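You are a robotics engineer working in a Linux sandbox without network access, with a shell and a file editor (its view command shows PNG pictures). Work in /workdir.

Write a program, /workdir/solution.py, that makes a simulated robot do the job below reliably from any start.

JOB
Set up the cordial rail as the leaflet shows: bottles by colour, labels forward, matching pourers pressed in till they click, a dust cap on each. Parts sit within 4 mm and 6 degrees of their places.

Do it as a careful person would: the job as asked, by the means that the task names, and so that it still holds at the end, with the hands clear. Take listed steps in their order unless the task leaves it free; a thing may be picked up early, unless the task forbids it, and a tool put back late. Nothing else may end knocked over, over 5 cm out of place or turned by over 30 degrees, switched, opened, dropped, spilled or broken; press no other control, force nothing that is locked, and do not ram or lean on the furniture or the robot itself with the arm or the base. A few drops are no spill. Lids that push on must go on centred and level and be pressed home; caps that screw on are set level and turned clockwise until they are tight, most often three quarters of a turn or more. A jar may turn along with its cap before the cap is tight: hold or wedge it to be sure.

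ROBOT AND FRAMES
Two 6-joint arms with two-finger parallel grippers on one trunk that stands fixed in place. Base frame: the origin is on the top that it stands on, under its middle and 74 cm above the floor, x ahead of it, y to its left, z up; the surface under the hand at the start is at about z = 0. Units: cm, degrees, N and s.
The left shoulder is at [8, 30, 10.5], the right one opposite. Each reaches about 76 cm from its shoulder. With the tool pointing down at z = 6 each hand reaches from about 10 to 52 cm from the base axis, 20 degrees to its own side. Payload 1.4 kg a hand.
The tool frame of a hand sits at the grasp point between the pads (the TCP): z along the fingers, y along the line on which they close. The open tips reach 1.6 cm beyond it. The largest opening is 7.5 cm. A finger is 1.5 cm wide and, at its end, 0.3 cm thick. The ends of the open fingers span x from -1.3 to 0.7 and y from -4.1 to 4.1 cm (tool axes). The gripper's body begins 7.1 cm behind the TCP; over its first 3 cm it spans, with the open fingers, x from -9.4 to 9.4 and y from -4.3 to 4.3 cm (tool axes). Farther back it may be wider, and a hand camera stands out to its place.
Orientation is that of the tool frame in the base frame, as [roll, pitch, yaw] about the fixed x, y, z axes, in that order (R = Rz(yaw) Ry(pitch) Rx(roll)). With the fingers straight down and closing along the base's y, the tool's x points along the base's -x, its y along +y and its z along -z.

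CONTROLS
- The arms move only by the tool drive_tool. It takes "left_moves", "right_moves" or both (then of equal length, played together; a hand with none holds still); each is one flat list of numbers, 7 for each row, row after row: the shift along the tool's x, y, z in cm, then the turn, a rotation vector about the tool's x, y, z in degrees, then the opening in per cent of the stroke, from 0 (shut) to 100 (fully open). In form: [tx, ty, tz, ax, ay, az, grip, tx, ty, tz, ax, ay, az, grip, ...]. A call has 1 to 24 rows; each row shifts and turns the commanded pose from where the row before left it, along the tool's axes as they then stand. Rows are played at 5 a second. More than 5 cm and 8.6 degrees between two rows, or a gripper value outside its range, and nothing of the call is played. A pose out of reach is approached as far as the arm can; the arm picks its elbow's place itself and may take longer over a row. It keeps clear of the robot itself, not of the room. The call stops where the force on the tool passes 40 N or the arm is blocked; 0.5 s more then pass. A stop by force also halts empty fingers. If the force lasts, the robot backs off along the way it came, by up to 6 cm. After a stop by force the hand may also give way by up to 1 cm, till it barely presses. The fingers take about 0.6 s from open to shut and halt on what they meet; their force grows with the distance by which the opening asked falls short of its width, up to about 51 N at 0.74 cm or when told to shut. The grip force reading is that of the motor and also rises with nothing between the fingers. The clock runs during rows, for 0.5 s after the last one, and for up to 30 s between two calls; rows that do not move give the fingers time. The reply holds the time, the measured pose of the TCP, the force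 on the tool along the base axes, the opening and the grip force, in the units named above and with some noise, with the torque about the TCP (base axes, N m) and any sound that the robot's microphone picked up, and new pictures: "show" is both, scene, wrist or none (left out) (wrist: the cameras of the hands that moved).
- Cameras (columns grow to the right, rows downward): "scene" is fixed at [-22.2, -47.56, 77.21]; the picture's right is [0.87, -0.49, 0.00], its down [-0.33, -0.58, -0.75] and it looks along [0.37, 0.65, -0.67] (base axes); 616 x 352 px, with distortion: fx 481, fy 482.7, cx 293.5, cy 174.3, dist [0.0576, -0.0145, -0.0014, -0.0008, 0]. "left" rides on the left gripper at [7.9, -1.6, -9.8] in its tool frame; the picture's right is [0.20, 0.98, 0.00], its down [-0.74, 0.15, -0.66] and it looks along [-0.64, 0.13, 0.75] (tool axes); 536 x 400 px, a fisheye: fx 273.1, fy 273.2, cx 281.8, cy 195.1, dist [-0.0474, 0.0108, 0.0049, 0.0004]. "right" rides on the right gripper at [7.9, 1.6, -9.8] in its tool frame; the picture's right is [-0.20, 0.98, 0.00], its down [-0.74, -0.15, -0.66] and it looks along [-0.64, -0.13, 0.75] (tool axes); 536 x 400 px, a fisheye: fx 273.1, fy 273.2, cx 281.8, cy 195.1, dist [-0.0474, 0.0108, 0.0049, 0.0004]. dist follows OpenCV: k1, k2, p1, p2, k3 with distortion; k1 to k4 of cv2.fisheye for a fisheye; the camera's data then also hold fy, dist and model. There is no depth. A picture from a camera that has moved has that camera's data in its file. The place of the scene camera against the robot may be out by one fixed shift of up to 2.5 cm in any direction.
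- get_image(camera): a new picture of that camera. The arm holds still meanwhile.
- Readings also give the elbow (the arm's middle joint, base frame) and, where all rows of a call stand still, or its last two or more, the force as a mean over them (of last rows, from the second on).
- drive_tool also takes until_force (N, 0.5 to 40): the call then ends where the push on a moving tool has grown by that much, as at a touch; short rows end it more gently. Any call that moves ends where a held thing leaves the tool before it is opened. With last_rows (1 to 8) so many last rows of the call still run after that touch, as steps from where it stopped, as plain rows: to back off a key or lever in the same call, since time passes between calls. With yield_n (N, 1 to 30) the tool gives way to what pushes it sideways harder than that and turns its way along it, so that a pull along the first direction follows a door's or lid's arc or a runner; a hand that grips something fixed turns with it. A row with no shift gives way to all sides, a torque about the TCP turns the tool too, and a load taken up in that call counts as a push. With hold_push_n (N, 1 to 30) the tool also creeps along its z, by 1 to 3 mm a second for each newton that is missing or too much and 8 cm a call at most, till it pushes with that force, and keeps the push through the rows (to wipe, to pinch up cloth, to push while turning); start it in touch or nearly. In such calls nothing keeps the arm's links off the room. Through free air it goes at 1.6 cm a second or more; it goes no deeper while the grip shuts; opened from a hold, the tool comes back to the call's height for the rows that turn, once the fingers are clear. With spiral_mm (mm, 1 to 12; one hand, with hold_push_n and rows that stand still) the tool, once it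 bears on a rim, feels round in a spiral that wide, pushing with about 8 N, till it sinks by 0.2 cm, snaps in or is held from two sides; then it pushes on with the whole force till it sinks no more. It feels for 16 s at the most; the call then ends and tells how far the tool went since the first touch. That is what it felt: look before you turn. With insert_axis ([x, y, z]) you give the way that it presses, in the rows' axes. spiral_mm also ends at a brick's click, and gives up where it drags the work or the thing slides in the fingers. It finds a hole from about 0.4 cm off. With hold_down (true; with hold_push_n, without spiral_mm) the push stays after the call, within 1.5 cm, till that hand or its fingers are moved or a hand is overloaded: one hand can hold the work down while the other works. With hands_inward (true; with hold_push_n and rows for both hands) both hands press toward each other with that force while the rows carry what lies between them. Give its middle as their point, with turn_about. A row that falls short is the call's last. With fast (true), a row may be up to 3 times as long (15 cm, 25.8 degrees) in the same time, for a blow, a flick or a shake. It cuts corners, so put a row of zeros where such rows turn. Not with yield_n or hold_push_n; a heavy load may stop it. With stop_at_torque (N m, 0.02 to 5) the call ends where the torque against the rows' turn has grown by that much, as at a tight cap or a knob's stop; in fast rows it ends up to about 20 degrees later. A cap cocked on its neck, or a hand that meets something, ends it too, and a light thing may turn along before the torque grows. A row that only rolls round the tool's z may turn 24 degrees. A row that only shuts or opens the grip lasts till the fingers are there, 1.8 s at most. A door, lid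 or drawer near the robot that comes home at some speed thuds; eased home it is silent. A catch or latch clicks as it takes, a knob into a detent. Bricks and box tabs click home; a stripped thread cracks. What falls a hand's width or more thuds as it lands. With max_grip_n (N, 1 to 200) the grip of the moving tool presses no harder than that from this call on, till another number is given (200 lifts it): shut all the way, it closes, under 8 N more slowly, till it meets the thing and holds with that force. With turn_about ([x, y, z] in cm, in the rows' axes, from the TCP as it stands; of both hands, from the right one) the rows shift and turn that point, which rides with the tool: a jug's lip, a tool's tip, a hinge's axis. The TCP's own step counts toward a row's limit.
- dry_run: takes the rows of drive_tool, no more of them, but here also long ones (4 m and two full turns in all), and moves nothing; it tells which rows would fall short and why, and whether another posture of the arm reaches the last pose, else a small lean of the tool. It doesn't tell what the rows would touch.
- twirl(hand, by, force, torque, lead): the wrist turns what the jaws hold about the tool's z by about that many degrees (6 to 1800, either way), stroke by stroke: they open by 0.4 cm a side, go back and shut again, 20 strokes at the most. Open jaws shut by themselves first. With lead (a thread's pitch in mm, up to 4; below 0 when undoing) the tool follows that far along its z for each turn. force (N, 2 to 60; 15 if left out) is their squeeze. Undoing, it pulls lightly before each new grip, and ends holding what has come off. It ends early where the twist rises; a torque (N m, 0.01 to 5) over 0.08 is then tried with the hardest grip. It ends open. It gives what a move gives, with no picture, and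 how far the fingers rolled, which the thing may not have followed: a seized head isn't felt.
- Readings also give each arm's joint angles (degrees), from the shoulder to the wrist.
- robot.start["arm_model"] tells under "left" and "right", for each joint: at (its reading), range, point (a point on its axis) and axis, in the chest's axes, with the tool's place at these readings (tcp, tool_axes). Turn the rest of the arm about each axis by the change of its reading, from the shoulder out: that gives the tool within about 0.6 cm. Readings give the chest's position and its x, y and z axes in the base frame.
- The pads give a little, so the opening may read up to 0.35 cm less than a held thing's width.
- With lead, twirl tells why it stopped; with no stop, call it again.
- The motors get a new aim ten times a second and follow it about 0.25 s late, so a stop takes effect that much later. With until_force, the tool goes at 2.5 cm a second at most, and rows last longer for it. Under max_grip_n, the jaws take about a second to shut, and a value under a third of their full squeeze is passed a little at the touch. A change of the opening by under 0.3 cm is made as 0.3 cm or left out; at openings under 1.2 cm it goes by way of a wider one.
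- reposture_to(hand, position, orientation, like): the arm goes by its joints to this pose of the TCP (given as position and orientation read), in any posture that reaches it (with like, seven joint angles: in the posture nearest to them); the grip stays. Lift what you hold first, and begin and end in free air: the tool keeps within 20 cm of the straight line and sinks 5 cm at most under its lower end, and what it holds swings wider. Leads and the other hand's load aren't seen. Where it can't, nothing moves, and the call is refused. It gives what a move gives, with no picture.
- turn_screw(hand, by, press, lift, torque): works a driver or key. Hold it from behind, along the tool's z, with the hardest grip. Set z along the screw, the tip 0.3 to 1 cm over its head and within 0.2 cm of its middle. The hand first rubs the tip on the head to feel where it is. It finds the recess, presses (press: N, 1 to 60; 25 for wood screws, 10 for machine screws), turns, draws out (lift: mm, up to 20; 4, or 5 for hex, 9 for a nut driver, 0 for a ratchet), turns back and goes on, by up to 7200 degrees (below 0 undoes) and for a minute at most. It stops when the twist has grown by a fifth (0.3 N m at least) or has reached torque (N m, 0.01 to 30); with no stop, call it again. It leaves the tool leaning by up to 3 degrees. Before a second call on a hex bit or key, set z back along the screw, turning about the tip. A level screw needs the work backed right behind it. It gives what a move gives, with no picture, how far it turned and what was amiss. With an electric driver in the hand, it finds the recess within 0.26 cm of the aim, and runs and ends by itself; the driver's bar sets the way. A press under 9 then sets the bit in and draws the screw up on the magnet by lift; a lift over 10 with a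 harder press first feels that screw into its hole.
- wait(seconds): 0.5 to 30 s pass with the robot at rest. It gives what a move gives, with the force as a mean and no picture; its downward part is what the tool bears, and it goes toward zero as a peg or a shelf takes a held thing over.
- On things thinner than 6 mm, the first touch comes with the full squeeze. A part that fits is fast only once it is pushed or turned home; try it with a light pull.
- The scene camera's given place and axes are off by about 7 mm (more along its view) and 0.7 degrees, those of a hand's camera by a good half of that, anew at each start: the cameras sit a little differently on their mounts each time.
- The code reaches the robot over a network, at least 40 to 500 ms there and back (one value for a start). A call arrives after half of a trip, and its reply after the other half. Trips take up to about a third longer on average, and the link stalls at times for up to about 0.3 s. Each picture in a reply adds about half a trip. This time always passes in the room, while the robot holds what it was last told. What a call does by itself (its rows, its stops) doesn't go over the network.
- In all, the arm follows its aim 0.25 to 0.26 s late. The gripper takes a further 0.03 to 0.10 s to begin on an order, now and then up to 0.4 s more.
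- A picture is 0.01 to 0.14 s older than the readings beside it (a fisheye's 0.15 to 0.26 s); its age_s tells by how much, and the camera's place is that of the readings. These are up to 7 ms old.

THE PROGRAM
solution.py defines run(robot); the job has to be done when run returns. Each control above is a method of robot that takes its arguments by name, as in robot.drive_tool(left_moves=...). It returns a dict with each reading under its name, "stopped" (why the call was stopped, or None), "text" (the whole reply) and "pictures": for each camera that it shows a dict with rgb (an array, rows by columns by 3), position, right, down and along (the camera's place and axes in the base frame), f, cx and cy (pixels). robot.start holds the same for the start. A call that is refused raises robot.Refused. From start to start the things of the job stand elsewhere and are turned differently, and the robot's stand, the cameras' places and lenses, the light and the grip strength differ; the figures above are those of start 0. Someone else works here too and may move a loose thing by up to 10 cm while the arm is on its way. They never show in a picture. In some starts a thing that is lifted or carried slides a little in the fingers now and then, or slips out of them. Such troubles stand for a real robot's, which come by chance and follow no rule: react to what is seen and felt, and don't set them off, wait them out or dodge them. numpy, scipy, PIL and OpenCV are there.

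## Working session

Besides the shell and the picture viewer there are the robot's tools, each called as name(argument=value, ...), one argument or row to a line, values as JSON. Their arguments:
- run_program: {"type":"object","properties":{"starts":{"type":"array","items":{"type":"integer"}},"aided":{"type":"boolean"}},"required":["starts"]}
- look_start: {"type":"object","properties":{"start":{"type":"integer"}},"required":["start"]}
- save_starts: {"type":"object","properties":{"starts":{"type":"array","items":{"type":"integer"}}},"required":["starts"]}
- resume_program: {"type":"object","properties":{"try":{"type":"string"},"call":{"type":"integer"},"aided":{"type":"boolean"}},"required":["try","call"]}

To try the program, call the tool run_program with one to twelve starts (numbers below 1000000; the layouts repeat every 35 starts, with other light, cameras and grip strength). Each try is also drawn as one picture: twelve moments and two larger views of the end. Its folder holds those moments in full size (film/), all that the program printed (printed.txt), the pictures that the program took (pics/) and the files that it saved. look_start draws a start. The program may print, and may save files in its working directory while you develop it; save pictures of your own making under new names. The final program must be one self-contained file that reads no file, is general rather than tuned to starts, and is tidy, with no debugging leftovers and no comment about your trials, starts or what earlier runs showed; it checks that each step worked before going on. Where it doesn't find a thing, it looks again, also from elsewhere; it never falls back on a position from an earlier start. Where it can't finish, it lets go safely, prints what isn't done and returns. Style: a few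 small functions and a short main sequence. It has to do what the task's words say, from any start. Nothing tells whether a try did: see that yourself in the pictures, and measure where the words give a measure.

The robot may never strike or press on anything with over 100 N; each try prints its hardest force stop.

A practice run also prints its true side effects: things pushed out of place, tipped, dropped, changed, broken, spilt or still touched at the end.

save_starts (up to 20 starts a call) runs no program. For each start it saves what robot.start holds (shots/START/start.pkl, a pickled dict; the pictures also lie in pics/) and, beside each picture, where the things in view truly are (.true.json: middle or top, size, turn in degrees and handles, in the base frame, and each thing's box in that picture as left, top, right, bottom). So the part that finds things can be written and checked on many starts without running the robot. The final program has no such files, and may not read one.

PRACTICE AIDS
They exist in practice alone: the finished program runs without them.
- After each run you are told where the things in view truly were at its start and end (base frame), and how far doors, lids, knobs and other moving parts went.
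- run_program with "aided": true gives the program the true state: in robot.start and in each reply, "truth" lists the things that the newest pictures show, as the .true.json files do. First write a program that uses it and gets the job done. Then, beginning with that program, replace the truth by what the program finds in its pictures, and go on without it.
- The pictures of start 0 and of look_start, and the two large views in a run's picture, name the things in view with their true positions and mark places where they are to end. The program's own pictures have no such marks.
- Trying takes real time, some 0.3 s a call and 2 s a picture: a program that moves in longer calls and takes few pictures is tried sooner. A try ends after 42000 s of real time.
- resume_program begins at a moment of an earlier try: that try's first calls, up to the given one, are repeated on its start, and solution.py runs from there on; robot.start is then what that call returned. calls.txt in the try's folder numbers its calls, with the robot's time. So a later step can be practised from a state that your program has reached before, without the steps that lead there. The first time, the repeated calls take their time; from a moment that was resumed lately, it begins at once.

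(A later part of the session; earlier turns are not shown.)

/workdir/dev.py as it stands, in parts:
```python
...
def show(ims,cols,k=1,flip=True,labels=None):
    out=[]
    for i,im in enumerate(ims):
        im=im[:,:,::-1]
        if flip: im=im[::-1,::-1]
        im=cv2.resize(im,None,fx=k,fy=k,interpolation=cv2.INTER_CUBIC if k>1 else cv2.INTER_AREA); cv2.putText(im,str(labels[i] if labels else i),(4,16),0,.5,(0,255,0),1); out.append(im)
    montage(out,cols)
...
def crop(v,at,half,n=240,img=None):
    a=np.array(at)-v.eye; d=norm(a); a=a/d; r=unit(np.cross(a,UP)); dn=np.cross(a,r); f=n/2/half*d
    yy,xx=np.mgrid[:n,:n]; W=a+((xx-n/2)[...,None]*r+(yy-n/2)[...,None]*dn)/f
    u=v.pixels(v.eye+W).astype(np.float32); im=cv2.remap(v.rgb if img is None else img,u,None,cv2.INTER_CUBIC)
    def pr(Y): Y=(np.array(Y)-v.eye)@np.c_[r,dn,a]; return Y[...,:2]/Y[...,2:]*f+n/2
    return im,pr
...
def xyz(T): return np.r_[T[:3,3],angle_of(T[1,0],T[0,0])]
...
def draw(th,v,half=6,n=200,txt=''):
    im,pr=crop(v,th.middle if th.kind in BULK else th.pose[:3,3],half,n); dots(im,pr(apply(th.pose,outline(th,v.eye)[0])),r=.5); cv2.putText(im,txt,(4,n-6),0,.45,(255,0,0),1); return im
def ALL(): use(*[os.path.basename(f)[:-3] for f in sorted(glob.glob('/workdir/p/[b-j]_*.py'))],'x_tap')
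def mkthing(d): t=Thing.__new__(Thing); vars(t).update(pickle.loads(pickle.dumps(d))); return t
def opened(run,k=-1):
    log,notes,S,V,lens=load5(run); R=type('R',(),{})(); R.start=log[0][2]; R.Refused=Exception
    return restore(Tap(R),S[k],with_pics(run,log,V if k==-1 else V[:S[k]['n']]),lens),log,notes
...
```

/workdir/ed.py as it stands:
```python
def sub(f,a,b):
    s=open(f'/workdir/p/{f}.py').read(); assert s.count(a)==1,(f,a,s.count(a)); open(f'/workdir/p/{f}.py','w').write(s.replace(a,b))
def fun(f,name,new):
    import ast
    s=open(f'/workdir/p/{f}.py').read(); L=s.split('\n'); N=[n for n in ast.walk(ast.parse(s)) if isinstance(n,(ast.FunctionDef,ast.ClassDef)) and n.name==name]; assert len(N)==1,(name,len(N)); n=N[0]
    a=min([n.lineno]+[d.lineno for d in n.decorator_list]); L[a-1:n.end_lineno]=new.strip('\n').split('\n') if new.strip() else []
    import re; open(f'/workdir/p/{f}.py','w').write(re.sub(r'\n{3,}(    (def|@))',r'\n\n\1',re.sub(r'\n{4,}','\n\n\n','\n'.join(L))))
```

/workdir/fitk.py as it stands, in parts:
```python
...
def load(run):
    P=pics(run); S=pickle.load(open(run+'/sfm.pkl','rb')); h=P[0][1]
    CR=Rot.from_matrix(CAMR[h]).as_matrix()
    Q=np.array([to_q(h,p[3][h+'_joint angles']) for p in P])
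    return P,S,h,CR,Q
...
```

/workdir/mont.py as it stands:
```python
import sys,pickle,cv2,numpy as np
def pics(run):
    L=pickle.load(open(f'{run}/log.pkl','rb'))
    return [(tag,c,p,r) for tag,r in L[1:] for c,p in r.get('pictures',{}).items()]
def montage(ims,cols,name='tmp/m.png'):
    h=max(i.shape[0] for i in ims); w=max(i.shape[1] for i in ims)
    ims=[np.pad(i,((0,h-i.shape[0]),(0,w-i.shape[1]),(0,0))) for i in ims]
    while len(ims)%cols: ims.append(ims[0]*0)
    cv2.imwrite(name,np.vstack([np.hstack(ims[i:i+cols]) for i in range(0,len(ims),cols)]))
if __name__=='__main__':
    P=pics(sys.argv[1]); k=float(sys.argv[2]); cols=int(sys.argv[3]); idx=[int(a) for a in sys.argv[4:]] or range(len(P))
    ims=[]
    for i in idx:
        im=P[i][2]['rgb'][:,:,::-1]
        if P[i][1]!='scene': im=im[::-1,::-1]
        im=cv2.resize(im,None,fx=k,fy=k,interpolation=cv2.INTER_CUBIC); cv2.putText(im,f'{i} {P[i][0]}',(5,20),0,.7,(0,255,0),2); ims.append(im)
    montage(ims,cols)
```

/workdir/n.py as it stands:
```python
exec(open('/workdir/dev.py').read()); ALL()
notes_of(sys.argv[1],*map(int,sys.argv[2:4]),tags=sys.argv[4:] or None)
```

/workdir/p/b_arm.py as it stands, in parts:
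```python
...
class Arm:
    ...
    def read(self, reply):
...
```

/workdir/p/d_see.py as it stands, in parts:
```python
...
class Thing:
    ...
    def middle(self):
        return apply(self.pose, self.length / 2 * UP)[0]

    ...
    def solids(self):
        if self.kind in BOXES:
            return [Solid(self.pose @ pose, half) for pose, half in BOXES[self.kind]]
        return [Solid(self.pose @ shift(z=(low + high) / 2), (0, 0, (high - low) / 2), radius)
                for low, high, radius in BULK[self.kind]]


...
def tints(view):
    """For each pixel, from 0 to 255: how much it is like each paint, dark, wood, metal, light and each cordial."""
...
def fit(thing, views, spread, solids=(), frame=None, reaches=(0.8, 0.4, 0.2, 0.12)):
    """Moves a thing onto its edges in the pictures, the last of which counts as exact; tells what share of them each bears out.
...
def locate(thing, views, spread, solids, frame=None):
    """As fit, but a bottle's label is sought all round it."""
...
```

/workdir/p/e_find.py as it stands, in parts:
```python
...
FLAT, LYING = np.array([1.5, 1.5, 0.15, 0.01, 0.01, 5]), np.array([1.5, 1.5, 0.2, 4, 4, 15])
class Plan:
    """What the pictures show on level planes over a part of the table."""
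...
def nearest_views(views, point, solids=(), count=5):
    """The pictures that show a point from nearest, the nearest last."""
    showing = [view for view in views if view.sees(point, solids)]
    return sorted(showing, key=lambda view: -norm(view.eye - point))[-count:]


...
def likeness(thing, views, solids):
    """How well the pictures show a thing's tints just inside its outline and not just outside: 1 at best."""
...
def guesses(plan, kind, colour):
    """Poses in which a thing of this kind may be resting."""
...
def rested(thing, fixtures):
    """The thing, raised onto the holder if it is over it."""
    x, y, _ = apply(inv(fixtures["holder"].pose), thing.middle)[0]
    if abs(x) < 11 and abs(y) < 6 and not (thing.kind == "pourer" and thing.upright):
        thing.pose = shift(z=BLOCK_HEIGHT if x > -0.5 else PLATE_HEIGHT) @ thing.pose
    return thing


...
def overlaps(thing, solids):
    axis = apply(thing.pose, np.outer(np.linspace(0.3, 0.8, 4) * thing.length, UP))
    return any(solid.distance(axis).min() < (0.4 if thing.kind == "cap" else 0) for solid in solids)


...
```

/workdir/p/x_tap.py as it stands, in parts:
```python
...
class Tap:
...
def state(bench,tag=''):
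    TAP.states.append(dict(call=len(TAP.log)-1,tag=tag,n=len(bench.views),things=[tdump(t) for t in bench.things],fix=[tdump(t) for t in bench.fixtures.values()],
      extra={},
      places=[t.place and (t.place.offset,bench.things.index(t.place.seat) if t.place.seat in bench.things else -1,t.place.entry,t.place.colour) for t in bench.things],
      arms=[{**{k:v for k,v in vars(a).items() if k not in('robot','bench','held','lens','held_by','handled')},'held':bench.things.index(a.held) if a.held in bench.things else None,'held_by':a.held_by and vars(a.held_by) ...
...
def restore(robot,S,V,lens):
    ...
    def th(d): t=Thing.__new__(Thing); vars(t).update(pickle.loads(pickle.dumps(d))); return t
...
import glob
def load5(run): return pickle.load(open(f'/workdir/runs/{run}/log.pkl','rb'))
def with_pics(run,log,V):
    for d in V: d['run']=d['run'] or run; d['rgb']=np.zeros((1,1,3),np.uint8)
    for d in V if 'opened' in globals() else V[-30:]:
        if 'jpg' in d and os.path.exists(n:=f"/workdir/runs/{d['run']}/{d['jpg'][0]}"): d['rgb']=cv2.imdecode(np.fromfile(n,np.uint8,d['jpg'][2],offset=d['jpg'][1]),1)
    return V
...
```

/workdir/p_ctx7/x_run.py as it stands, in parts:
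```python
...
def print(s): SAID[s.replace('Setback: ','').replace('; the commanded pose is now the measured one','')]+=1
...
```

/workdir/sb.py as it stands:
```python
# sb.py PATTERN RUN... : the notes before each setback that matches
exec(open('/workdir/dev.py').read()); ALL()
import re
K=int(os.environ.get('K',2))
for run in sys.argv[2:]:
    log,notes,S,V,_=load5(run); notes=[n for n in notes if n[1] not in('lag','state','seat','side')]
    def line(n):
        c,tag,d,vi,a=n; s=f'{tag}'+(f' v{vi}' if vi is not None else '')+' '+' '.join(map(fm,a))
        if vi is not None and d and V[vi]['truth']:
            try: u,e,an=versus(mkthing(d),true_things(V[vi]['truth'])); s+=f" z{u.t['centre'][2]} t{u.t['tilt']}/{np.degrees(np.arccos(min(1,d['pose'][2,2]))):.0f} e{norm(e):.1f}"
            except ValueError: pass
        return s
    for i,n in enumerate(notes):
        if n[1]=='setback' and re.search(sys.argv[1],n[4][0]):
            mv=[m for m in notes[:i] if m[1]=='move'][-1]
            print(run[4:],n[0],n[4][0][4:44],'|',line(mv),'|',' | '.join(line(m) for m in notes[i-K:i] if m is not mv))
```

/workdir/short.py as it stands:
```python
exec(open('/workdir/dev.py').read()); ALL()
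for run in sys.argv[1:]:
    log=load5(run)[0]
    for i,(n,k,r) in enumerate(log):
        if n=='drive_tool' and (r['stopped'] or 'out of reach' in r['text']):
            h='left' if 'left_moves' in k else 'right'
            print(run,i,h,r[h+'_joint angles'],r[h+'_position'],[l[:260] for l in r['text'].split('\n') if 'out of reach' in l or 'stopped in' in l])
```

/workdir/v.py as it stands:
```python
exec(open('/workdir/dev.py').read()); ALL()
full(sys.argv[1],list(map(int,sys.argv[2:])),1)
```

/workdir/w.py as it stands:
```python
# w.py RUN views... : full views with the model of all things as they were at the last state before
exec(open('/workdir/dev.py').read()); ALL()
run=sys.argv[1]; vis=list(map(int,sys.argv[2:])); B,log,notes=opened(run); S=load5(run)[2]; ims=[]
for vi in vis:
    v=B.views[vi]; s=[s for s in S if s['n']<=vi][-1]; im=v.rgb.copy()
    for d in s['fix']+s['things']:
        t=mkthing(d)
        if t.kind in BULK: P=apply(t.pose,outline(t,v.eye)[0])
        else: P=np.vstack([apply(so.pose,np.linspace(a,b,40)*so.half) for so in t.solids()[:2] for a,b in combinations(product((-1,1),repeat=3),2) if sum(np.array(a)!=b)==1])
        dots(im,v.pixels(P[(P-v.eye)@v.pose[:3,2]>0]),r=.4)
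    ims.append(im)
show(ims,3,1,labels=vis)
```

run_program(
  starts=[7,13,14,15,16,17,18,19,20],
  aided=true,
)

```text
start 7: the program ran to its end; ended at 3837 s after 1737 calls; force stops 0; side effects: none; picture: runs/029_start7/film.png
truly, at the start (base frame, cm): cherry cordial bottle middle [43.9, 35.1, 8.3], turned -96.0 degrees; black dust cap middle [25.9, -26.9, 3.4], turned -84.0 degrees; lemon cordial bottle middle [18.7, 11.9, 8.3], turned 128.0 degrees; black dust cap middle [24.7, -30.6, 3.4], turned -29.0 degrees; mint cordial bottle middle [27.3, 36.4, 8.3], turned -39.0 degrees; black dust cap middle [20.9, -27.5, 3.4], turned -84.0 degrees; violet cordial bottle middle [43.4, 26.8, 8.3], turned 125.0 degrees; black dust cap middle [8.3, -43.9, 2.6], turned -1.0 degrees; red pourer middle [30.0, -21.2, 1.5], turned 180.0 degrees; yellow pourer middle [37.0, -20.4, 1.5], turned -26.0 degrees; green pourer middle [32.2, -37.7, 1.5], turned 2.0 degrees; purple pourer middle [38.7, -36.5, 1.5], turned -122.0 degrees; pourer holder middle [29.7, -29.6, 1.5], turned -84.0 degrees; leaflet middle [54.1, -2.1, 13.3], turned -86.0 degrees
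truly, at the end (base frame, cm): cherry cordial bottle middle [30.9, 12.7, 8.8], turned -90.0 degrees; black dust cap middle [31.2, -4.1, 20.8], turned -22.0 degrees; lemon cordial bottle middle [30.9, 4.3, 8.8], turned -89.0 degrees; black dust cap middle [30.9, 4.1, 20.9], turned -44.0 degrees; mint cordial bottle middle [31.1, -4.1, 8.8], turned -90.0 degrees; black dust cap middle [31.0, 12.8, 20.8], turned -77.0 degrees; violet cordial bottle middle [31.0, -12.6, 8.8], turned -88.0 degrees; black dust cap middle [30.9, -12.6, 20.8], turned -136.0 degrees; red pourer middle [30.9, 12.7, 18.8], turned -116.0 degrees; yellow pourer middle [30.9, 4.3, 18.8], turned -119.0 degrees; green pourer middle [31.1, -4.1, 18.8], turned -151.0 degrees; purple pourer middle [31.0, -12.6, 18.8], turned 85.0 degrees
stopped in row 7 (right hand): the held thing left the tool | The rail is set up.

start 13: the program ran to its end; ended at 2996 s after 1554 calls; force stops 0; side effects: none; picture: runs/029_start13/film.png
truly, at the start (base frame, cm): cherry cordial bottle middle [34.3, 33.5, 8.3], turned -87.0 degrees; black dust cap middle [29.8, -30.4, 3.4], turned -156.0 degrees; lemon cordial bottle middle [24.1, 10.3, 8.3], turned 83.0 degrees; black dust cap middle [30.5, -39.0, 3.4], turned -90.0 degrees; mint cordial bottle middle [18.6, 36.2, 8.3], turned -46.0 degrees; black dust cap middle [25.1, -16.6, 2.6], turned -11.0 degrees; violet cordial bottle middle [38.7, 18.4, 8.3], turned -133.0 degrees; black dust cap middle [25.5, -39.0, 3.4], turned -90.0 degrees; red pourer middle [36.1, -27.7, 1.5], turned -79.0 degrees; yellow pourer middle [44.7, -27.9, 1.5], turned -52.0 degrees; green pourer middle [36.5, -39.0, 4.8], turned -90.0 degrees;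 purple pourer middle [49.9, -33.6, 1.5], turned 132.0 degrees; pourer holder middle [34.0, -36.0, 1.5], turned -90.0 degrees; leaflet middle [59.6, 6.6, 13.3], turned -92.0 degrees
truly, at the end (base frame, cm): cherry cordial bottle middle [36.2, 7.6, 8.8], turned -90.0 degrees; black dust cap middle [36.0, -17.8, 20.8], turned -116.0 degrees; lemon cordial bottle middle [36.0, -0.9, 8.8], turned -89.0 degrees; black dust cap middle [36.2, -9.4, 20.8], turned -102.0 degrees; mint cordial bottle middle [36.2, -9.4, 8.8], turned -90.0 degrees; black dust cap middle [36.1, 7.6, 20.8], turned -14.0 degrees; violet cordial bottle middle [36.0, -17.8, 8.8], turned -90.0 degrees; black dust cap middle [35.9, -1.0, 20.8], turned -20.0 degrees; red pourer middle [36.2, 7.6, 18.8], turned 57.0 degrees; yellow pourer middle [36.0, -0.9, 18.8], turned 180.0 degrees; green pourer middle [36.2, -9.4, 18.8], turned -53.0 degrees; purple pourer middle [36.0, -17.8, 18.8], turned -127.0 degrees
The rail is set up.

start 14: the program ran to its end; ended at 3641 s after 1614 calls; force stops 0; side effects: none; picture: runs/029_start14/film.png
truly, at the start (base frame, cm): cherry cordial bottle middle [77.1, 36.1, 8.3], turned 110.0 degrees; black dust cap middle [26.9, -3.0, 0.9], turned 141.0 degrees; lemon cordial bottle middle [57.3, 40.3, 8.3], turned -102.0 degrees; black dust cap middle [19.9, -13.1, 3.4], turned -125.0 degrees; mint cordial bottle middle [69.9, 44.3, 8.3], turned -35.0 degrees; black dust cap middle [29.1, 14.1, 2.6], turned 81.0 degrees; violet cordial bottle middle [73.6, 25.7, 8.3], turned 74.0 degrees; black dust cap middle [16.2, -12.1, 3.4], turned -108.0 degrees; red pourer middle [30.6, -6.4, 1.5], turned 121.0 degrees; yellow pourer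 middle [32.8, -14.8, 4.8], turned -125.0 degrees; green pourer middle [17.9, -19.1, 1.5], turned 93.0 degrees; purple pourer middle [33.4, -23.8, 1.5], turned 39.0 degrees; pourer holder middle [24.5, -12.6, 1.5], turned -125.0 degrees; leaflet middle [61.1, -3.3, 13.3], turned -127.0 degrees
truly, at the end (base frame, cm): cherry cordial bottle middle [51.9, 22.2, 8.8], turned -134.0 degrees; black dust cap middle [26.9, -3.0, 0.9], turned 141.0 degrees; lemon cordial bottle middle [46.1, 16.6, 8.8], turned -133.0 degrees; black dust cap middle [40.3, 10.5, 20.8], turned -96.0 degrees; mint cordial bottle middle [40.4, 10.5, 8.8], turned -136.0 degrees; black dust cap middle [51.8, 22.2, 20.8], turned 126.0 degrees; violet cordial bottle middle [34.3, 4.6, 8.8], turned -134.0 degrees; black dust cap middle [46.2, 16.6, 20.9], turned -136.0 degrees; red pourer middle [51.9, 22.2, 18.8], turned -108.0 degrees; yellow pourer middle [46.1, 16.6, 18.8], turned -59.0 degrees; green pourer middle [40.4, 10.5, 18.8], turned 147.0 degrees; purple pourer middle [43.1, -20.0, 1.5], turned -85.0 degrees
the left arm fell short x2 | the purple pourer is not where it was | While freeing the hands: the left arm fell short | no hand can get at the purple pourer x11 | the cap is not where it was | Not done: the pourer of the purple cordial, the cap of the purple cordial

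start 15: the program ran to its end; ended at 4299 s after 2236 calls; force stops 0; side effects: none; picture: runs/029_start15/film.png
truly, at the start (base frame, cm): cherry cordial bottle middle [70.6, 45.0, 8.3], turned -16.0 degrees; black dust cap middle [20.8, 7.0, 2.6], turned -37.0 degrees; lemon cordial bottle middle [47.6, 32.2, 8.3], turned 92.0 degrees; black dust cap middle [13.6, -9.4, 3.4], turned -153.0 degrees; mint cordial bottle middle [52.8, 42.1, 8.3], turned 97.0 degrees; black dust cap middle [26.0, 9.3, 2.6], turned -139.0 degrees; violet cordial bottle middle [61.4, 17.1, 8.3], turned 109.0 degrees; black dust cap middle [16.2, -6.2, 3.4], turned 155.0 degrees; red pourer middle [31.0, -1.6, 1.5], turned 120.0 degrees; yellow pourer middle [29.1, -18.8, 1.5], turned -138.0 degrees; green pourer middle [16.4, -14.8, 4.8], turned -153.0 degrees; purple pourer middle [18.9, -19.7, 4.8], turned -153.0 degrees; pourer holder middle [17.9, -11.2, 1.5], turned -153.0 degrees; leaflet middle [64.9, -3.8, 13.3], turned -134.0 degrees
truly, at the end (base frame, cm): cherry cordial bottle middle [52.1, 22.6, 8.8], turned -133.0 degrees; black dust cap middle [46.0, 16.7, 20.8], turned -49.0 degrees; lemon cordial bottle middle [46.1, 16.6, 8.8], turned -134.0 degrees; black dust cap middle [13.6, -9.4, 3.4], turned -153.0 degrees; mint cordial bottle middle [40.3, 10.5, 8.8], turned -136.0 degrees; black dust cap middle [52.0, 22.5, 20.8], turned -82.0 degrees; violet cordial bottle middle [34.2, 4.3, 8.8], turned -134.0 degrees; black dust cap middle [40.3, 10.5, 20.8], turned -137.0 degrees; red pourer middle [52.1, 22.6, 18.8], turned -163.0 degrees; yellow pourer middle [46.1, 16.6, 18.8], turned -135.0 degrees; green pourer middle [40.3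, 10.5, 18.8], turned -104.0 degrees; purple pourer middle [34.2, 4.3, 18.8], turned -113.0 degrees
stopped in row 10 (left hand): the held thing left the tool | stopped in row 8 (left hand): the held thing left the tool | the cap had to be searched for | Not done: the cap of the purple cordial

start 16: the program ran to its end; ended at 3085 s after 1620 calls; force stops 0; side effects: none; picture: runs/029_start16/film.png
truly, at the start (base frame, cm): cherry cordial bottle middle [56.1, 33.7, 8.3], turned -135.0 degrees; black dust cap middle [17.1, 10.4, 2.6], turned 97.0 degrees; lemon cordial bottle middle [46.0, 31.7, 8.3], turned 172.0 degrees; black dust cap middle [17.0, -1.8, 3.4], turned 69.0 degrees; mint cordial bottle middle [45.3, 55.3, 8.3], turned 48.0 degrees; black dust cap middle [19.3, 7.0, 0.9], turned 133.0 degrees; violet cordial bottle middle [67.1, 26.3, 8.3], turned 69.0 degrees; black dust cap middle [12.5, -20.3, 2.6], turned 148.0 degrees; red pourer middle [28.7, -3.1, 1.5], turned -95.0 degrees; yellow pourer middle [32.7, -14.9, 1.5], turned 12.0 degrees; green pourer middle [17.5, -9.2, 4.8], turned -136.0 degrees; purple pourer middle [20.5, -20.1, 1.5], turned 149.0 degrees; pourer holder middle [17.9, -5.3, 1.5], turned -136.0 degrees; leaflet middle [68.9, 2.8, 13.3], turned -134.0 degrees
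truly, at the end (base frame, cm): cherry cordial bottle middle [52.2, 22.3, 8.8], turned -135.0 degrees; black dust cap middle [46.2, 16.6, 20.8], turned 104.0 degrees; lemon cordial bottle middle [46.3, 16.5, 8.8], turned -132.0 degrees; black dust cap middle [52.2, 22.2, 20.8], turned 112.0 degrees; mint cordial bottle middle [40.2, 10.4, 8.8], turned -134.0 degrees; black dust cap middle [40.2, 10.5, 20.8], turned -10.0 degrees; violet cordial bottle middle [34.2, 4.3, 8.8], turned -132.0 degrees; black dust cap middle [34.1, 4.3, 20.8], turned -95.0 degrees; red pourer middle [52.2, 22.3, 18.8], turned 142.0 degrees; yellow pourer middle [46.3, 16.5, 18.8], turned 169.0 degrees; green pourer middle [40.2, 10.4, 18.8], turned -117.0 degrees; purple pourer middle [34.2, 4.3, 18.8], turned -146.0 degrees
the red pourer cannot be set down as it is held | The rail is set up.

start 17: the program ran to its end; ended at 3636 s after 1760 calls; force stops 0; side effects: none; picture: runs/029_start17/film.png
truly, at the start (base frame, cm): cherry cordial bottle middle [51.3, 41.7, 8.3], turned -90.0 degrees; black dust cap middle [27.8, -14.9, 2.6], turned -74.0 degrees; lemon cordial bottle middle [41.1, 20.5, 8.3], turned 9.0 degrees; black dust cap middle [31.4, -43.5, 3.4], turned -92.0 degrees; mint cordial bottle middle [28.2, 36.2, 8.3], turned -172.0 degrees; black dust cap middle [26.7, -28.2, 2.6], turned -171.0 degrees; violet cordial bottle middle [51.1, 32.5, 8.3], turned 172.0 degrees; black dust cap middle [26.4, -43.2, 3.4], turned -92.0 degrees; red pourer middle [40.3, -31.2, 1.5], turned -122.0 degrees; yellow pourer middle [49.4, -29.5, 1.5], turned 156.0 degrees; green pourer middle [37.4, -43.7, 4.8], turned -92.0 degrees; purple pourer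 middle [51.4, -36.8, 1.5], turned -94.0 degrees; pourer holder middle [35.1, -40.6, 1.5], turned -92.0 degrees; leaflet middle [62.2, 3.3, 13.3], turned -93.0 degrees
truly, at the end (base frame, cm): cherry cordial bottle middle [36.2, 7.6, 8.8], turned -92.0 degrees; black dust cap middle [36.0, -17.6, 20.8], turned -28.0 degrees; lemon cordial bottle middle [36.1, -0.7, 8.8], turned -91.0 degrees; black dust cap middle [36.1, 7.6, 20.8], turned -1.0 degrees; mint cordial bottle middle [35.9, -9.2, 8.8], turned -89.0 degrees; black dust cap middle [35.8, -9.2, 20.8], turned -165.0 degrees; violet cordial bottle middle [36.0, -17.7, 8.8], turned -92.0 degrees; black dust cap middle [36.0, -0.7, 20.8], turned -15.0 degrees; red pourer middle [36.2, 7.6, 18.8], turned -155.0 degrees; yellow pourer middle [36.1, -0.7, 18.8], turned 93.0 degrees; green pourer middle [35.9, -9.2, 18.8], turned -59.0 degrees; purple pourer middle [36.0, -17.7, 18.8], turned -173.0 degrees
the purple bottle does not go in | The rail is set up.

start 18: the program ran to its end; ended at 2975 s after 1406 calls; force stops 0; side effects: none; picture: runs/029_start18/film.png
truly, at the start (base frame, cm): cherry cordial bottle middle [40.2, 39.9, 8.3], turned -6.0 degrees; black dust cap middle [20.0, -24.5, 2.6], turned -93.0 degrees; lemon cordial bottle middle [15.5, 15.4, 8.3], turned -34.0 degrees; black dust cap middle [29.0, -34.2, 3.4], turned 26.0 degrees; mint cordial bottle middle [30.4, 19.8, 8.3], turned 24.0 degrees; violet cordial bottle middle [45.0, 22.2, 8.3], turned 156.0 degrees; black dust cap middle [26.4, -38.3, 3.4], turned -94.0 degrees; red pourer middle [37.8, -33.0, 4.8], turned -94.0 degrees; yellow pourer middle [43.3, -33.3, 4.8], turned -94.0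 degrees; green pourer middle [37.4, -38.9, 4.8], turned -94.0 degrees; purple pourer middle [39.1, -48.4, 1.5], turned -154.0 degrees; pourer holder middle [35.1, -35.8, 1.5], turned -94.0 degrees; leaflet middle [62.9, -3.1, 13.3], turned -89.0 degrees
truly, at the end (base frame, cm): cherry cordial bottle middle [36.2, 7.5, 8.8], turned -91.0 degrees; black dust cap middle [36.2, -0.8, 20.8], turned -54.0 degrees; lemon cordial bottle middle [36.2, -0.8, 8.8], turned -90.0 degrees; black dust cap middle [36.1, -17.7, 20.8], turned 107.0 degrees; mint cordial bottle middle [36.1, -9.2, 8.8], turned -92.0 degrees; black dust cap middle [36.0, -9.2, 20.8], turned 35.0 degrees; violet cordial bottle middle [36.2, -17.7, 8.8], turned -89.0 degrees; black dust cap middle [36.1, 7.5, 20.8], turned 1.0 degrees; red pourer middle [36.2, 7.5, 18.8], turned -28.0 degrees; yellow pourer middle [36.2, -0.8, 18.8], turned -24.0 degrees; green pourer middle [36.1, -9.2, 18.8], turned -18.0 degrees; purple pourer middle [36.2, -17.7, 18.8], turned -170.0 degrees
The rail is set up.

start 19: the program ran to its end; ended at 3734 s after 1682 calls; force stops 0; side effects: none; picture: runs/029_start19/film.png
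truly, at the start (base frame, cm): cherry cordial bottle middle [35.8, 47.9, 8.3], turned -87.0 degrees; black dust cap middle [17.7, 14.3, 2.6], turned 48.0 degrees; lemon cordial bottle middle [13.9, 44.6, 8.3], turned 120.0 degrees; black dust cap middle [18.5, -18.0, 3.4], turned -90.0 degrees; mint cordial bottle middle [12.1, 61.2, 8.3], turned -5.0 degrees; black dust cap middle [14.0, -10.4, 3.4], turned 7.0 degrees; violet cordial bottle middle [35.7, 28.3, 8.3], turned 123.0 degrees; black dust cap middle [13.5, -18.0, 3.4], turned -90.0 degrees; red pourer middle [24.1, 1.1, 2.0], turned 39.0 degrees; yellow pourer middle [31.4, 3.1, 1.5], turned 107.0 degrees; green pourer middle [24.5, -17.9, 4.8], turned -90.0 degrees; purple pourer middle [35.0, -17.7, 1.5], turned -111.0 degrees; leaflet middle [53.0, 27.4, 13.3], turned -86.0 degrees; pourer holder middle [22.0, -14.9, 1.5], turned -90.0 degrees
truly, at the end (base frame, cm): cherry cordial bottle middle [26.1, 32.7, 8.8], turned -90.0 degrees; black dust cap middle [26.1, 16.0, 20.8], turned 30.0 degrees; lemon cordial bottle middle [26.2, 24.3, 8.8], turned -91.0 degrees; black dust cap middle [26.0, 24.3, 20.8], turned -34.0 degrees; mint cordial bottle middle [26.1, 15.9, 8.8], turned -93.0 degrees; black dust cap middle [26.0, 32.8, 20.9], turned 103.0 degrees; violet cordial bottle middle [26.1, 7.6, 8.8], turned -90.0 degrees; black dust cap middle [26.1, 7.5, 20.8], turned 14.0 degrees; red pourer middle [26.1, 32.7, 18.8], turned -106.0 degrees; yellow pourer middle [26.2, 24.3, 18.8], turned -111.0 degrees; green pourer middle [26.1, 15.9, 18.8], turned -64.0 degrees; purple pourer middle [26.1, 7.6, 18.8], turned -122.0 degrees
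the purple pourer is not between the fingers | The rail is set up.

start 20: the program ran to its end; ended at 3517 s after 1611 calls; force stops 0; side effects: none; picture: runs/029_start20/film.png
truly, at the start (base frame, cm): cherry cordial bottle middle [36.6, 52.8, 8.3], turned 128.0 degrees; black dust cap middle [25.7, -3.1, 2.6], turned 179.0 degrees; lemon cordial bottle middle [31.7, 36.4, 8.3], turned -109.0 degrees; black dust cap middle [26.0, -28.1, 2.6], turned 94.0 degrees; mint cordial bottle middle [27.5, 52.0, 8.3], turned -168.0 degrees; black dust cap middle [28.6, 1.2, 2.6], turned -178.0 degrees; violet cordial bottle middle [45.4, 26.3, 8.3], turned 101.0 degrees; black dust cap middle [25.5, -19.0, 3.4], turned -90.0 degrees; red pourer middle [36.5, -13.0, 4.8], turned -90.0 degrees; yellow pourer middle [49.3, -16.6, 1.5], turned 178.0 degrees; green pourer middle [34.3, -24.0, 1.5], turned 140.0 degrees; purple pourer middle [43.3, -28.4, 1.5], turned -46.0 degrees; pourer holder middle [34.0, -16.0, 1.5], turned -90.0 degrees; leaflet middle [61.5, 15.3, 13.3], turned -86.0 degrees
truly, at the end (base frame, cm): black dust cap middle [36.2, 10.7, 20.9], turned 146.0 degrees; lemon cordial bottle middle [36.1, 19.4, 8.8], turned -89.0 degrees; black dust cap middle [36.1, 19.4, 20.8], turned 141.0 degrees; mint cordial bottle middle [36.2, 10.8, 8.8], turned -91.0 degrees; black dust cap middle [36.0, 2.3, 20.8], turned 173.0 degrees; violet cordial bottle middle [36.0, 2.2, 8.8], turned -90.0 degrees; yellow pourer middle [36.1, 19.4, 18.8], turned -160.0 degrees; green pourer middle [36.2, 10.8, 18.8], turned 114.0 degrees; purple pourer middle [36.0, 2.2, 18.8], turned -139.0 degrees
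The rail is set up.
```

```bash
cd /workdir && export OMP_NUM_THREADS=1; ls -la runs/029_start14 | head -12; python3 sb.py . 029_start{7,15,16,17,19} | cut -c1-300; python3 n.py 029_start14 0 9999 move setback gripped held down examine | grep -A12 -m1 -B8 "setback" | cut -c1-170;  python3 short.py 029_start14 | cut -c1-420
```

```text
total 30952
drwxr-xr-x   4 agent agent     4096 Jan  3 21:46 .
drwxr-xr-x 103 agent agent     4096 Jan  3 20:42 ..
-rw-r--r--   1 agent agent    38788 Jan  1  1970 calls.txt
drwxr-xr-x   2 agent agent     4096 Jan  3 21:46 film
-rw-r--r--   1 agent agent  1571009 Jan  1  1970 film.png
-rw-r--r--   1 agent agent 20038507 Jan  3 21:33 frames0.bin
-rw-r--r--   1 agent agent  4824708 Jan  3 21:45 frames1.bin
-rw-r--r--   1 agent agent  5053807 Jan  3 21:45 log.pkl
drwxr-xr-x   2 agent agent    32768 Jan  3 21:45 pics
-rw-r--r--   1 agent agent      267 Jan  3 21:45 printed.txt
-rw-r--r--   1 agent agent    96028 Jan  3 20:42 solution.py
start7 891 ped in row 7 (right hand): the held thin | move 7.16 right 0 100 True | gripped 0.85 | held v210 [0.5] 0.85 z3.8 t66/86 e0.2
start15 243 ped in row 10 (left hand): the held thin | move 7.41 left 0 60 True | refit v66 0.76 0.46180472 z8.3 t0/0 e0.4 | gripped 5.15
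start15 498 ped in row 8 (left hand): the held thing | move 10.52 left 0 50 True | gripped 5.11 | held v124 [0.73] 5.11 z11.9 t2/2 e0.4
start15 1475 cap had to be searched for | move 3.71 left 0 40 True | examine v329 0 z3.4 t0/0 e0.3 | examine v330 0 z3.4 t0/0 e0.3
start16 799 red pourer cannot be set down as it is h | move 9.38 left 1 100 True | gripped 0.87 | held v196 [0.65] 0.87 z4.8 t91/91 e0.3
start17 413 purple bottle does not go in | move 6.30 left 0 40 True | refit v113 0.60 0.37069714 | held v113 [0.69 0.79] 5.15 z11.9 t2/3 e0.3
start19 1006 purple pourer is not between the fingers | move 6.02 right 0 90 True | refit v231 0.37 0.39917997 z1.5 t90/87 e3.0 | gripped 1.76
495 gripped purple bottle 5.17
498 held purple bottle v124 [0.78] 5.17 | true [45.7, 40.0, 12.6] t1 y144 err [ 0.11  0.09 -0.09] tilt 0.8
508 held purple bottle v128 [0.47 0.78] 5.17 | true [34.0, 4.1, 12.9] t2 y-136 err [-0.31  0.05  0.16] tilt 1.0
511 held purple bottle v130 [0.41 0.76] 5.17 | true [34.0, 4.1, 12.3] t1 y-136 err [-0.34 -0.03  0.24] tilt 0.8
520 held purple bottle v132 [0.56 0.79] 5.17 | true [34.4, 4.5, 11.6] t5 y-135 err [-0.26 -0.03  0.03] tilt 5.4
520 down purple bottle [-0.02 -0.18  3.12] [-0.25  2.75  2.66 -1.36  3.07 -1.52]
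532 held purple bottle v136 [0.59 0.59] 5.17 | true [33.6, 4.1, 12.8] t1 y-134 err [-0.37 -0.01  0.26] tilt 1.8
538 held purple bottle v138 [0.41 0.74] 5.17 | true [34.0, 4.3, 12.4] t1 y-136 err [-0.31  0.04  0.26] tilt 2.2
543 setback  the left arm fell short
551 held purple bottle v139 [0.8] 5.17 | true [38.7, 47.7, 12.5] t2 y-136 err [ 0.2  -0.06 -0.08] tilt 2.2
563 held purple bottle v140 [0.78] 5.17 | true [38.9, 48.0, 8.3] t1 y-134 err [ 0.04 -0.13 -0.08] tilt 0.5
563 down purple bottle [ 0.15  0.17 -0.03] [ 0.49  0.72  1.08 -1.45  0.78 -0.33]
571 examine purple bottle v142 1 | true [39.0, 47.9, 8.3] t0 y-134 err [ 0.7   0.12 -0.11] tilt 0.0
574 examine purple bottle v143 1 | true [39.0, 47.9, 8.3] t0 y-134 err [ 0.1   0.02 -0.12] tilt 0.0
574 move purple bottle 1.41 left 0 40 True
592 gripped purple bottle 5.13
595 held purple bottle v147 [0.79] 5.13 | true [38.6, 48.1, 12.2] t1 y-133 err [0.11 0.08 0.07] tilt 0.9
605 held purple bottle v151 [0.7  0.81] 5.13 | true [33.7, 4.2, 12.6] t2 y-133 err [-0.04  0.31  0.12] tilt 1.4
609 held purple bottle v153 [0.52 0.77] 5.13 | true [33.9, 4.0, 12.3] t1 y-135 err [0.11 0.12 0.27] tilt 3.2
620 held purple bottle v155 [0.66 0.7 ] 5.13 | true [35.2, 3.7, 11.8] t5 y-134 err [-0.09  0.18 -0.03] tilt 5.1
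620 down purple bottle [ 1.52 -1.18  3.12] [0.21 1.55 2.48 2.74 1.01 0.51]
029_start14 543 left [55.6, 17.7, 0.0, 83.6, 69.9, 128.5, 78.9] [33.2, 2.64, 13.77] ['left hand out of reach, approached as far as the arm can: row 2 (row 2: the arm would meet the other arm; short by 0.4 cm and 0.0 degrees)']
029_start14 905 left [79.2, 47.6, 0.0, 53.2, 55.3, 91.7, -11.9] [17.21, -21.24, 5.91] ['left hand out of reach, approached as far as the arm can: row 5 (row 5: the arm would meet the other arm; short by 0.7 cm and 0.0 degrees)']
029_start14 906 left [79.2, 47.6, 0.0, 53.2, 55.2, 91.7, -11.9] [17.22, -21.29, 5.92] ['left hand out of reach, approached as far as the arm can: row 1 (row 1: the arm would meet the other arm; short by 1.7 cm and 2.0 degrees)']Traceback (most recent call last):
  File "/workdir/n.py", line 2, in <module>
    notes_of(sys.argv[1],*map(int,sys.argv[2:4]),tags=sys.argv[4:] or None)
    ~~~~~~~~^^^^^^^^^^^^^^^^^^^^^^^^^^^^^^^^^^^^^^^^^^^^^^^^^^^^^^^^^^^^^^^
  File "<string>", line 91, in notes_of
BrokenPipeError: [Errno 32] Broken pipe
```

```bash
cd /workdir && export OMP_NUM_THREADS=1; python3 n.py 029_start15 1380 1480 examine | cut -c1-170;  python3 n.py 029_start14 850 1010 examine move setback refit held gripped down 2>&1| grep "purple pourer\|setback" | cut -c1-170 | head -30; python3 n.py 029_start19 970 1010 examine refit | cut -c1-170; python3 v.py 029_start15 328 329 330
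```

```text
1400 examine cap v328 0 | true [13.6, -9.4, 3.4] t0 y-153 err [-0.02  0.02  0.33] tilt 0.0
1404 examine cap v329 0 | true [13.6, -9.4, 3.4] t0 y-153 err [-0.02  0.02  0.33] tilt 0.0
1407 examine cap v330 0 | true [13.6, -9.4, 3.4] t0 y-153 err [-0.02  0.02  0.33] tilt 0.0
905 setback  the left arm fell short
973 refit yellow pourer v224 0.73 0.56543547 | true [26.2, 24.3, 18.8] t0 y-111 err [ 0.25  0.02 -0.19] tilt 1.3
987 examine purple pourer v227 1 | true [35.0, -17.7, 1.5] t90 y-111 err [-0.2  -0.04  0.06] tilt 85.9
990 examine purple pourer v228 1 | true [35.0, -17.7, 1.5] t90 y-111 err [ 0.99  2.31 -0.14] tilt 92.3
996 refit purple pourer v230 0.42 0.42582107 | true [35.0, -17.7, 1.5] t90 y-111 err [ 0.94  2.7  -0.28] tilt 87.8
999 refit purple pourer v231 0.37 0.39917997 | true [35.0, -17.7, 1.5] t90 y-111 err [ 1.    2.78 -0.23] tilt 86.7
```

View /workdir/tmp/m.png

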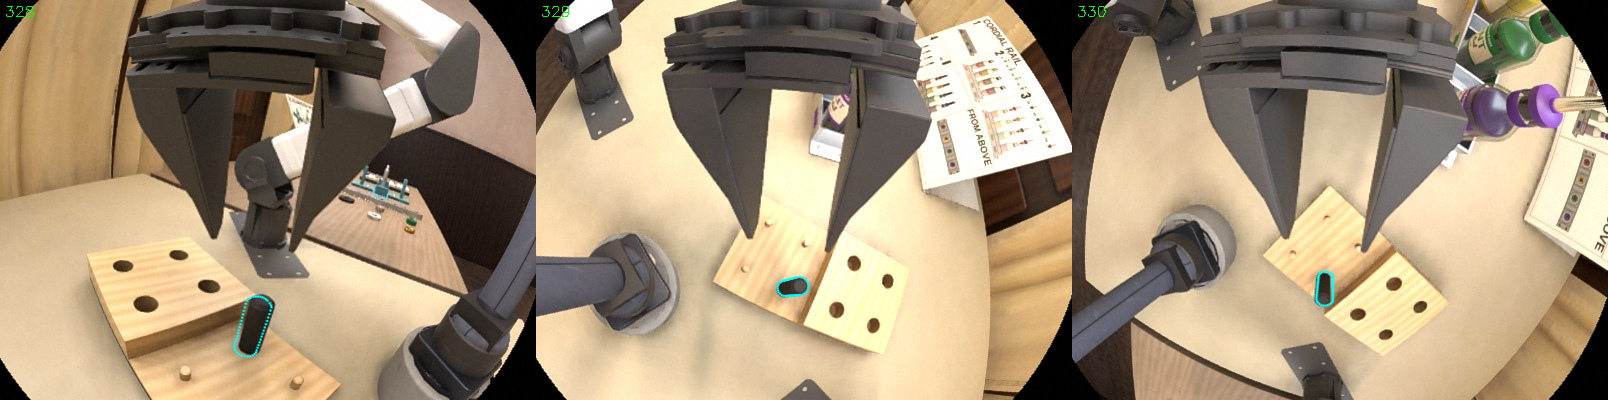

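```bash
cd /workdir && export OMP_NUM_THREADS=1; cat > ex.py <<'E'
# ex.py RUN views.. : rate the guesses of an examine
exec(open('/workdir/dev.py').read()); ALL()
def at_view(run,vi,cache={}):
    if run not in cache: cache.clear(); cache[run]=(opened(run),load5(run))
    (A,log,notes),(_,_,S,V,lens)=cache[run]; s=[s for s in S if s['n']<=vi][-1]; R=type('R',(),{})(); R.start=log[0][2]; R.Refused=Exception
    return restore(Tap(R),s,[],lens),A.views,notes
if __name__=='__main__':
    run=sys.argv[1]; vis=list(map(int,sys.argv[2:])); B,AV,notes=at_view(run,vis[0]); views=[AV[i] for i in vis]
    d=mkthing([n for n in notes if n[3]==vis[0] and n[1]=='examine'][0][2]); th=min([t for t in B.things if t.name==d.name],key=lambda t:norm(t.middle-d.middle))
    plan=Plan(views,th.middle[:2],(16,16)); solids=B.solids(th); R=[]; print(xyz(B.fixtures['holder'].pose))
    for pose in guesses(plan,th.kind,th.colour):
        t=rested(Thing(th.kind,pose,th.colour),B.fixtures); vs=nearest_views(views,t.middle,solids,6)
        if vs: sh=locate(t,vs,FLAT if t.upright else LYING,solids); R.append((likeness(t,vs,solids),sh,t))
    R.sort(key=lambda r:-r[0])
    for l,sh,t in R[:6]: print(f'{l:.2f}',sh,t.middle,t.pose[:3,2],overlaps(t,solids))
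    show([draw(R[0][2],v,5,300) for v in views],3,1,flip=False)
E
python3 ex.py 029_start15 328 329; python3 ex.py 029_start19 227 228; python3 n.py 029_start14 0 2000 examine move setback refit held gripped down 2>&1| grep "purple pourer\|setback" | cut -c1-170 | head -24
```

```text
[ 17.57 -11.07   0.64 -63.06]
0.24 [0.28] [30.34  3.9   2.59] [ 0. -0.  1.] True
[ 21.76 -15.15  -0.14  -0.04]
0.24 [0.3] [19.19 15.53  1.44] [ 0.74  0.67 -0.04] False
0.00 [0.12] [18.24 11.41  1.45] [ 0.87 -0.5   0.  ] False
0.00 [0.11] [18.18 12.8   1.45] [0.82 0.57 0.  ] False
0.00 [0.07] [17.77 13.18  1.45] [0.5  0.87 0.  ] False
0.00 [0.06] [17.23 13.35  1.45] [0.09 1.   0.  ] False
0.00 [0.11] [17.27 13.28  1.45] [ 0.42 -0.91  0.  ] False
543 setback  the left arm fell short
758 examine purple pourer v186 1 | true [33.4, -23.8, 1.5] t90 y39 err [-0.3   0.28 -0.06] tilt 86.9
762 examine purple pourer v187 1 | true [33.4, -23.8, 1.5] t90 y39 err [-0.13  0.37 -0.39] tilt 89.3
762 move purple pourer 8.83 right 1 100 True
766 refit purple pourer v188 0.03 0.0 | true [43.1, -20.0, 1.5] t90 y-85 err [-9.81 -3.44 -0.47] tilt 90.1
766 setback  the purple pourer is not where it was
772 examine purple pourer v189 1 | true [43.1, -20.0, 1.5] t90 y-85 err [-0.05  0.05 -0.47] tilt 90.0
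776 examine purple pourer v190 1 | true [43.1, -20.0, 1.5] t90 y-85 err [-0.22  0.29 -0.38] tilt 89.4
905 setback  the left arm fell short
1089 examine purple pourer v257 1 | true [43.1, -20.0, 1.5] t90 y-85 err [-0.17  0.2  -0.1 ] tilt 85.8
1092 examine purple pourer v258 1 | true [43.1, -20.0, 1.5] t90 y-85 err [ 0.01  0.14 -0.34] tilt 89.3
1092 move purple pourer inf left 0 -50 True
1092 setback  no hand can get at the purple pourer
1098 examine purple pourer v259 1 | true [43.1, -20.0, 1.5] t90 y-85 err [-0.16  0.18  0.12] tilt 83.8
1101 examine purple pourer v260 1 | true [43.1, -20.0, 1.5] t90 y-85 err [-0.21  0.12 -0.21] tilt 87.2
1101 move purple pourer inf left 0 -50 True
1101 setback  no hand can get at the purple pourer
1106 examine purple pourer v261 1 | true [43.1, -20.0, 1.5] t90 y-85 err [-0.15  0.34 -0.35] tilt 86.6
1110 examine purple pourer v262 1 | true [43.1, -20.0, 1.5] t90 y-85 err [-0.15  0.26 -0.13] tilt 89.1
1110 move purple pourer inf left 0 -50 True
1110 setback  no hand can get at the purple pourer
1116 examine purple pourer v263 1 | true [43.1, -20.0, 1.5] t90 y-85 err [-0.1  -0.09  0.22] tilt 84.8
1120 examine purple pourer v264 1 | true [43.1, -20.0, 1.5] t90 y-85 err [-0.22  0.19 -0.37] tilt 91.1
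1120 move purple pourer inf left 0 -50 True
```

View /workdir/tmp/m.png

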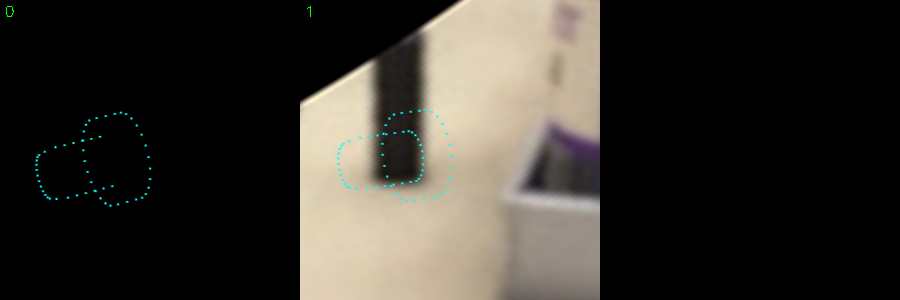

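```bash
cd /workdir && export OMP_NUM_THREADS=1; python3 - <<'E'
exec(open('ed.py').read())
sub('x_tap',"n=len(bench.views)","n=len(TAP.V)")
sub('x_tap',"def load5(run): return pickle.load(open(f'/workdir/runs/{run}/log.pkl','rb'))","""def load5(run):
    L=pickle.load(open(f'/workdir/runs/{run}/log.pkl','rb'))
    if run[:3] in('026','028','029'):
        for s in L[2]: s['n']=sum(v['call']<=s['call'] for v in L[3])
    return L""")
E
python3 ex.py 029_start15 328 329 | head -3; python3 ex.py 029_start19 227 228; cp tmp/m.png tmp/m2.png; python3 n.py 029_start14 1085 1100 state; python3 w.py 029_start14 257 258 260
```

```text
[ 17.57 -11.07   0.64 -63.06]
0.78 [0.34 0.92] [13.24 -9.54  3.76] [ 0. -0.  1.] True
0.47 [0.29 0.6 ] [ 12.38 -10.97   1.89] [ 0.5   0.86 -0.06] True
[ 21.82 -15.04  -0.01   0.06]
0.46 [0.21 0.42] [ 35.77 -15.27   1.57] [0.34 0.94 0.07] False
0.44 [0.14 0.64] [ 35.09 -17.23   1.3 ] [-0.34 -0.94  0.04] False
0.44 [0.14 0.68] [ 35.08 -17.23   1.3 ] [-0.35 -0.94  0.04] False
0.44 [0.31 0.19] [ 36.61 -15.48   1.53] [ 0.9   0.45 -0.  ] False
0.44 [0.14 0.68] [ 35.08 -17.22   1.29] [-0.35 -0.94  0.04] False
0.41 [0.18 0.45] [ 35.9  -15.41   1.29] [ 0.41  0.91 -0.07] False
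1094 state  18 pourer 2637 298 299
```

View /workdir/tmp/m.png

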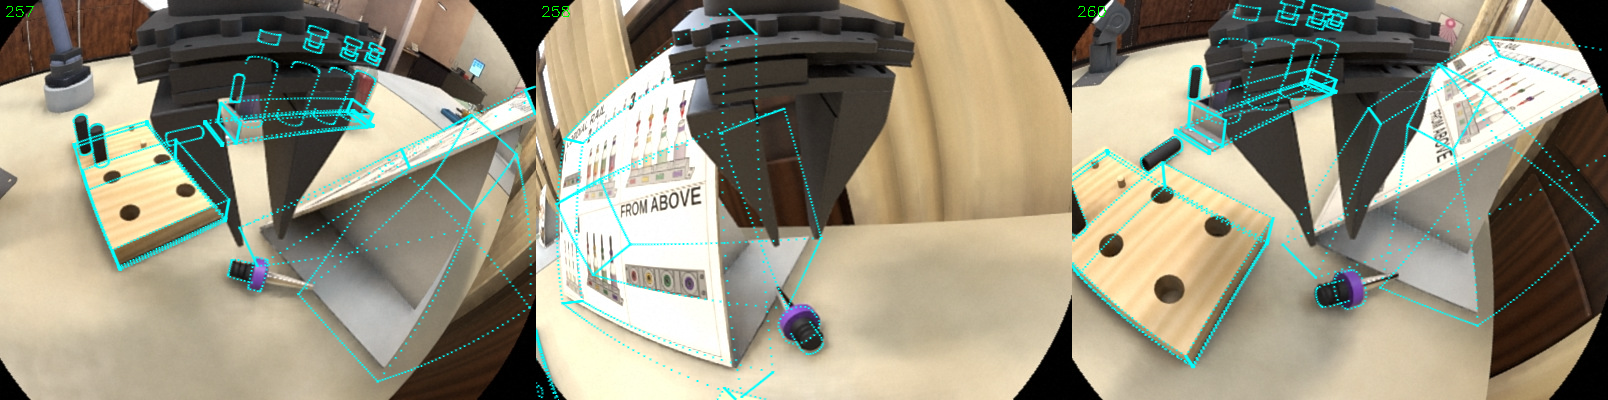

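View /workdir/tmp/m2.png

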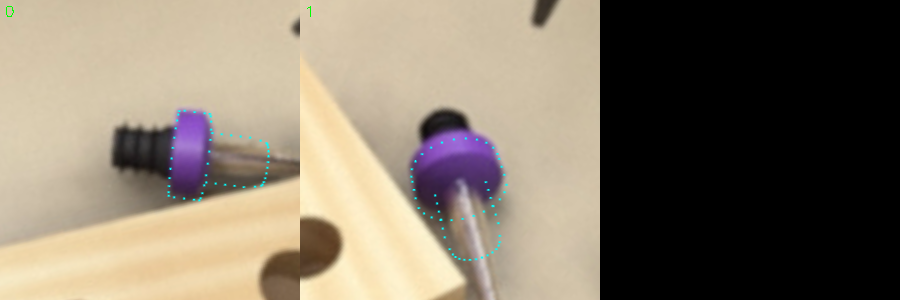

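```bash
cd /workdir && export OMP_NUM_THREADS=1; cat > /tmp/a.py <<'E'
__name__='x'; exec(open('ex.py').read())
B,AV,notes=at_view('029_start19',227); views=AV[227:229]; d=mkthing([n for n in notes if n[3]==227 and n[1]=='examine'][0][2]); th=[t for t in B.things if t.name==d.name][0]; solids=B.solids(th)
print([v.arm.name for v in views],[v.eye for v in views]); ims=[]
for v in views:
    t=replace(d); sh=fit(t,[v],LYING,solids); print(sh,likeness(t,[v],solids),t.middle); ims.append(draw(t,v,4,260)); ims.append(crop(v,t.middle,4,260,np.ascontiguousarray(tints(v)[...,[3,4,6]]))[0])
t=replace(d); print(fit(t,views,LYING,solids),t.middle,[likeness(t,[v],solids) for v in views])
show(ims,4,1,flip=False)
E
python3 /tmp/a.py
```

```text
Traceback (most recent call last):
  File "/tmp/a.py", line 1, in <module>
    __name__='x'; exec(open('ex.py').read())
                  ~~~~^^^^^^^^^^^^^^^^^^^^^^
  File "<string>", line 2, in <module>
  File "<string>", line 77, in ALL
  File "<string>", line 4, in use
  File "p/d_see.py", line 28, in <module>
    @dataclass(eq=False)
     ~~~~~~~~~^^^^^^^^^^
AttributeError: 'NoneType' object has no attribute '__dict__'. Did you mean: '__dir__'?
```

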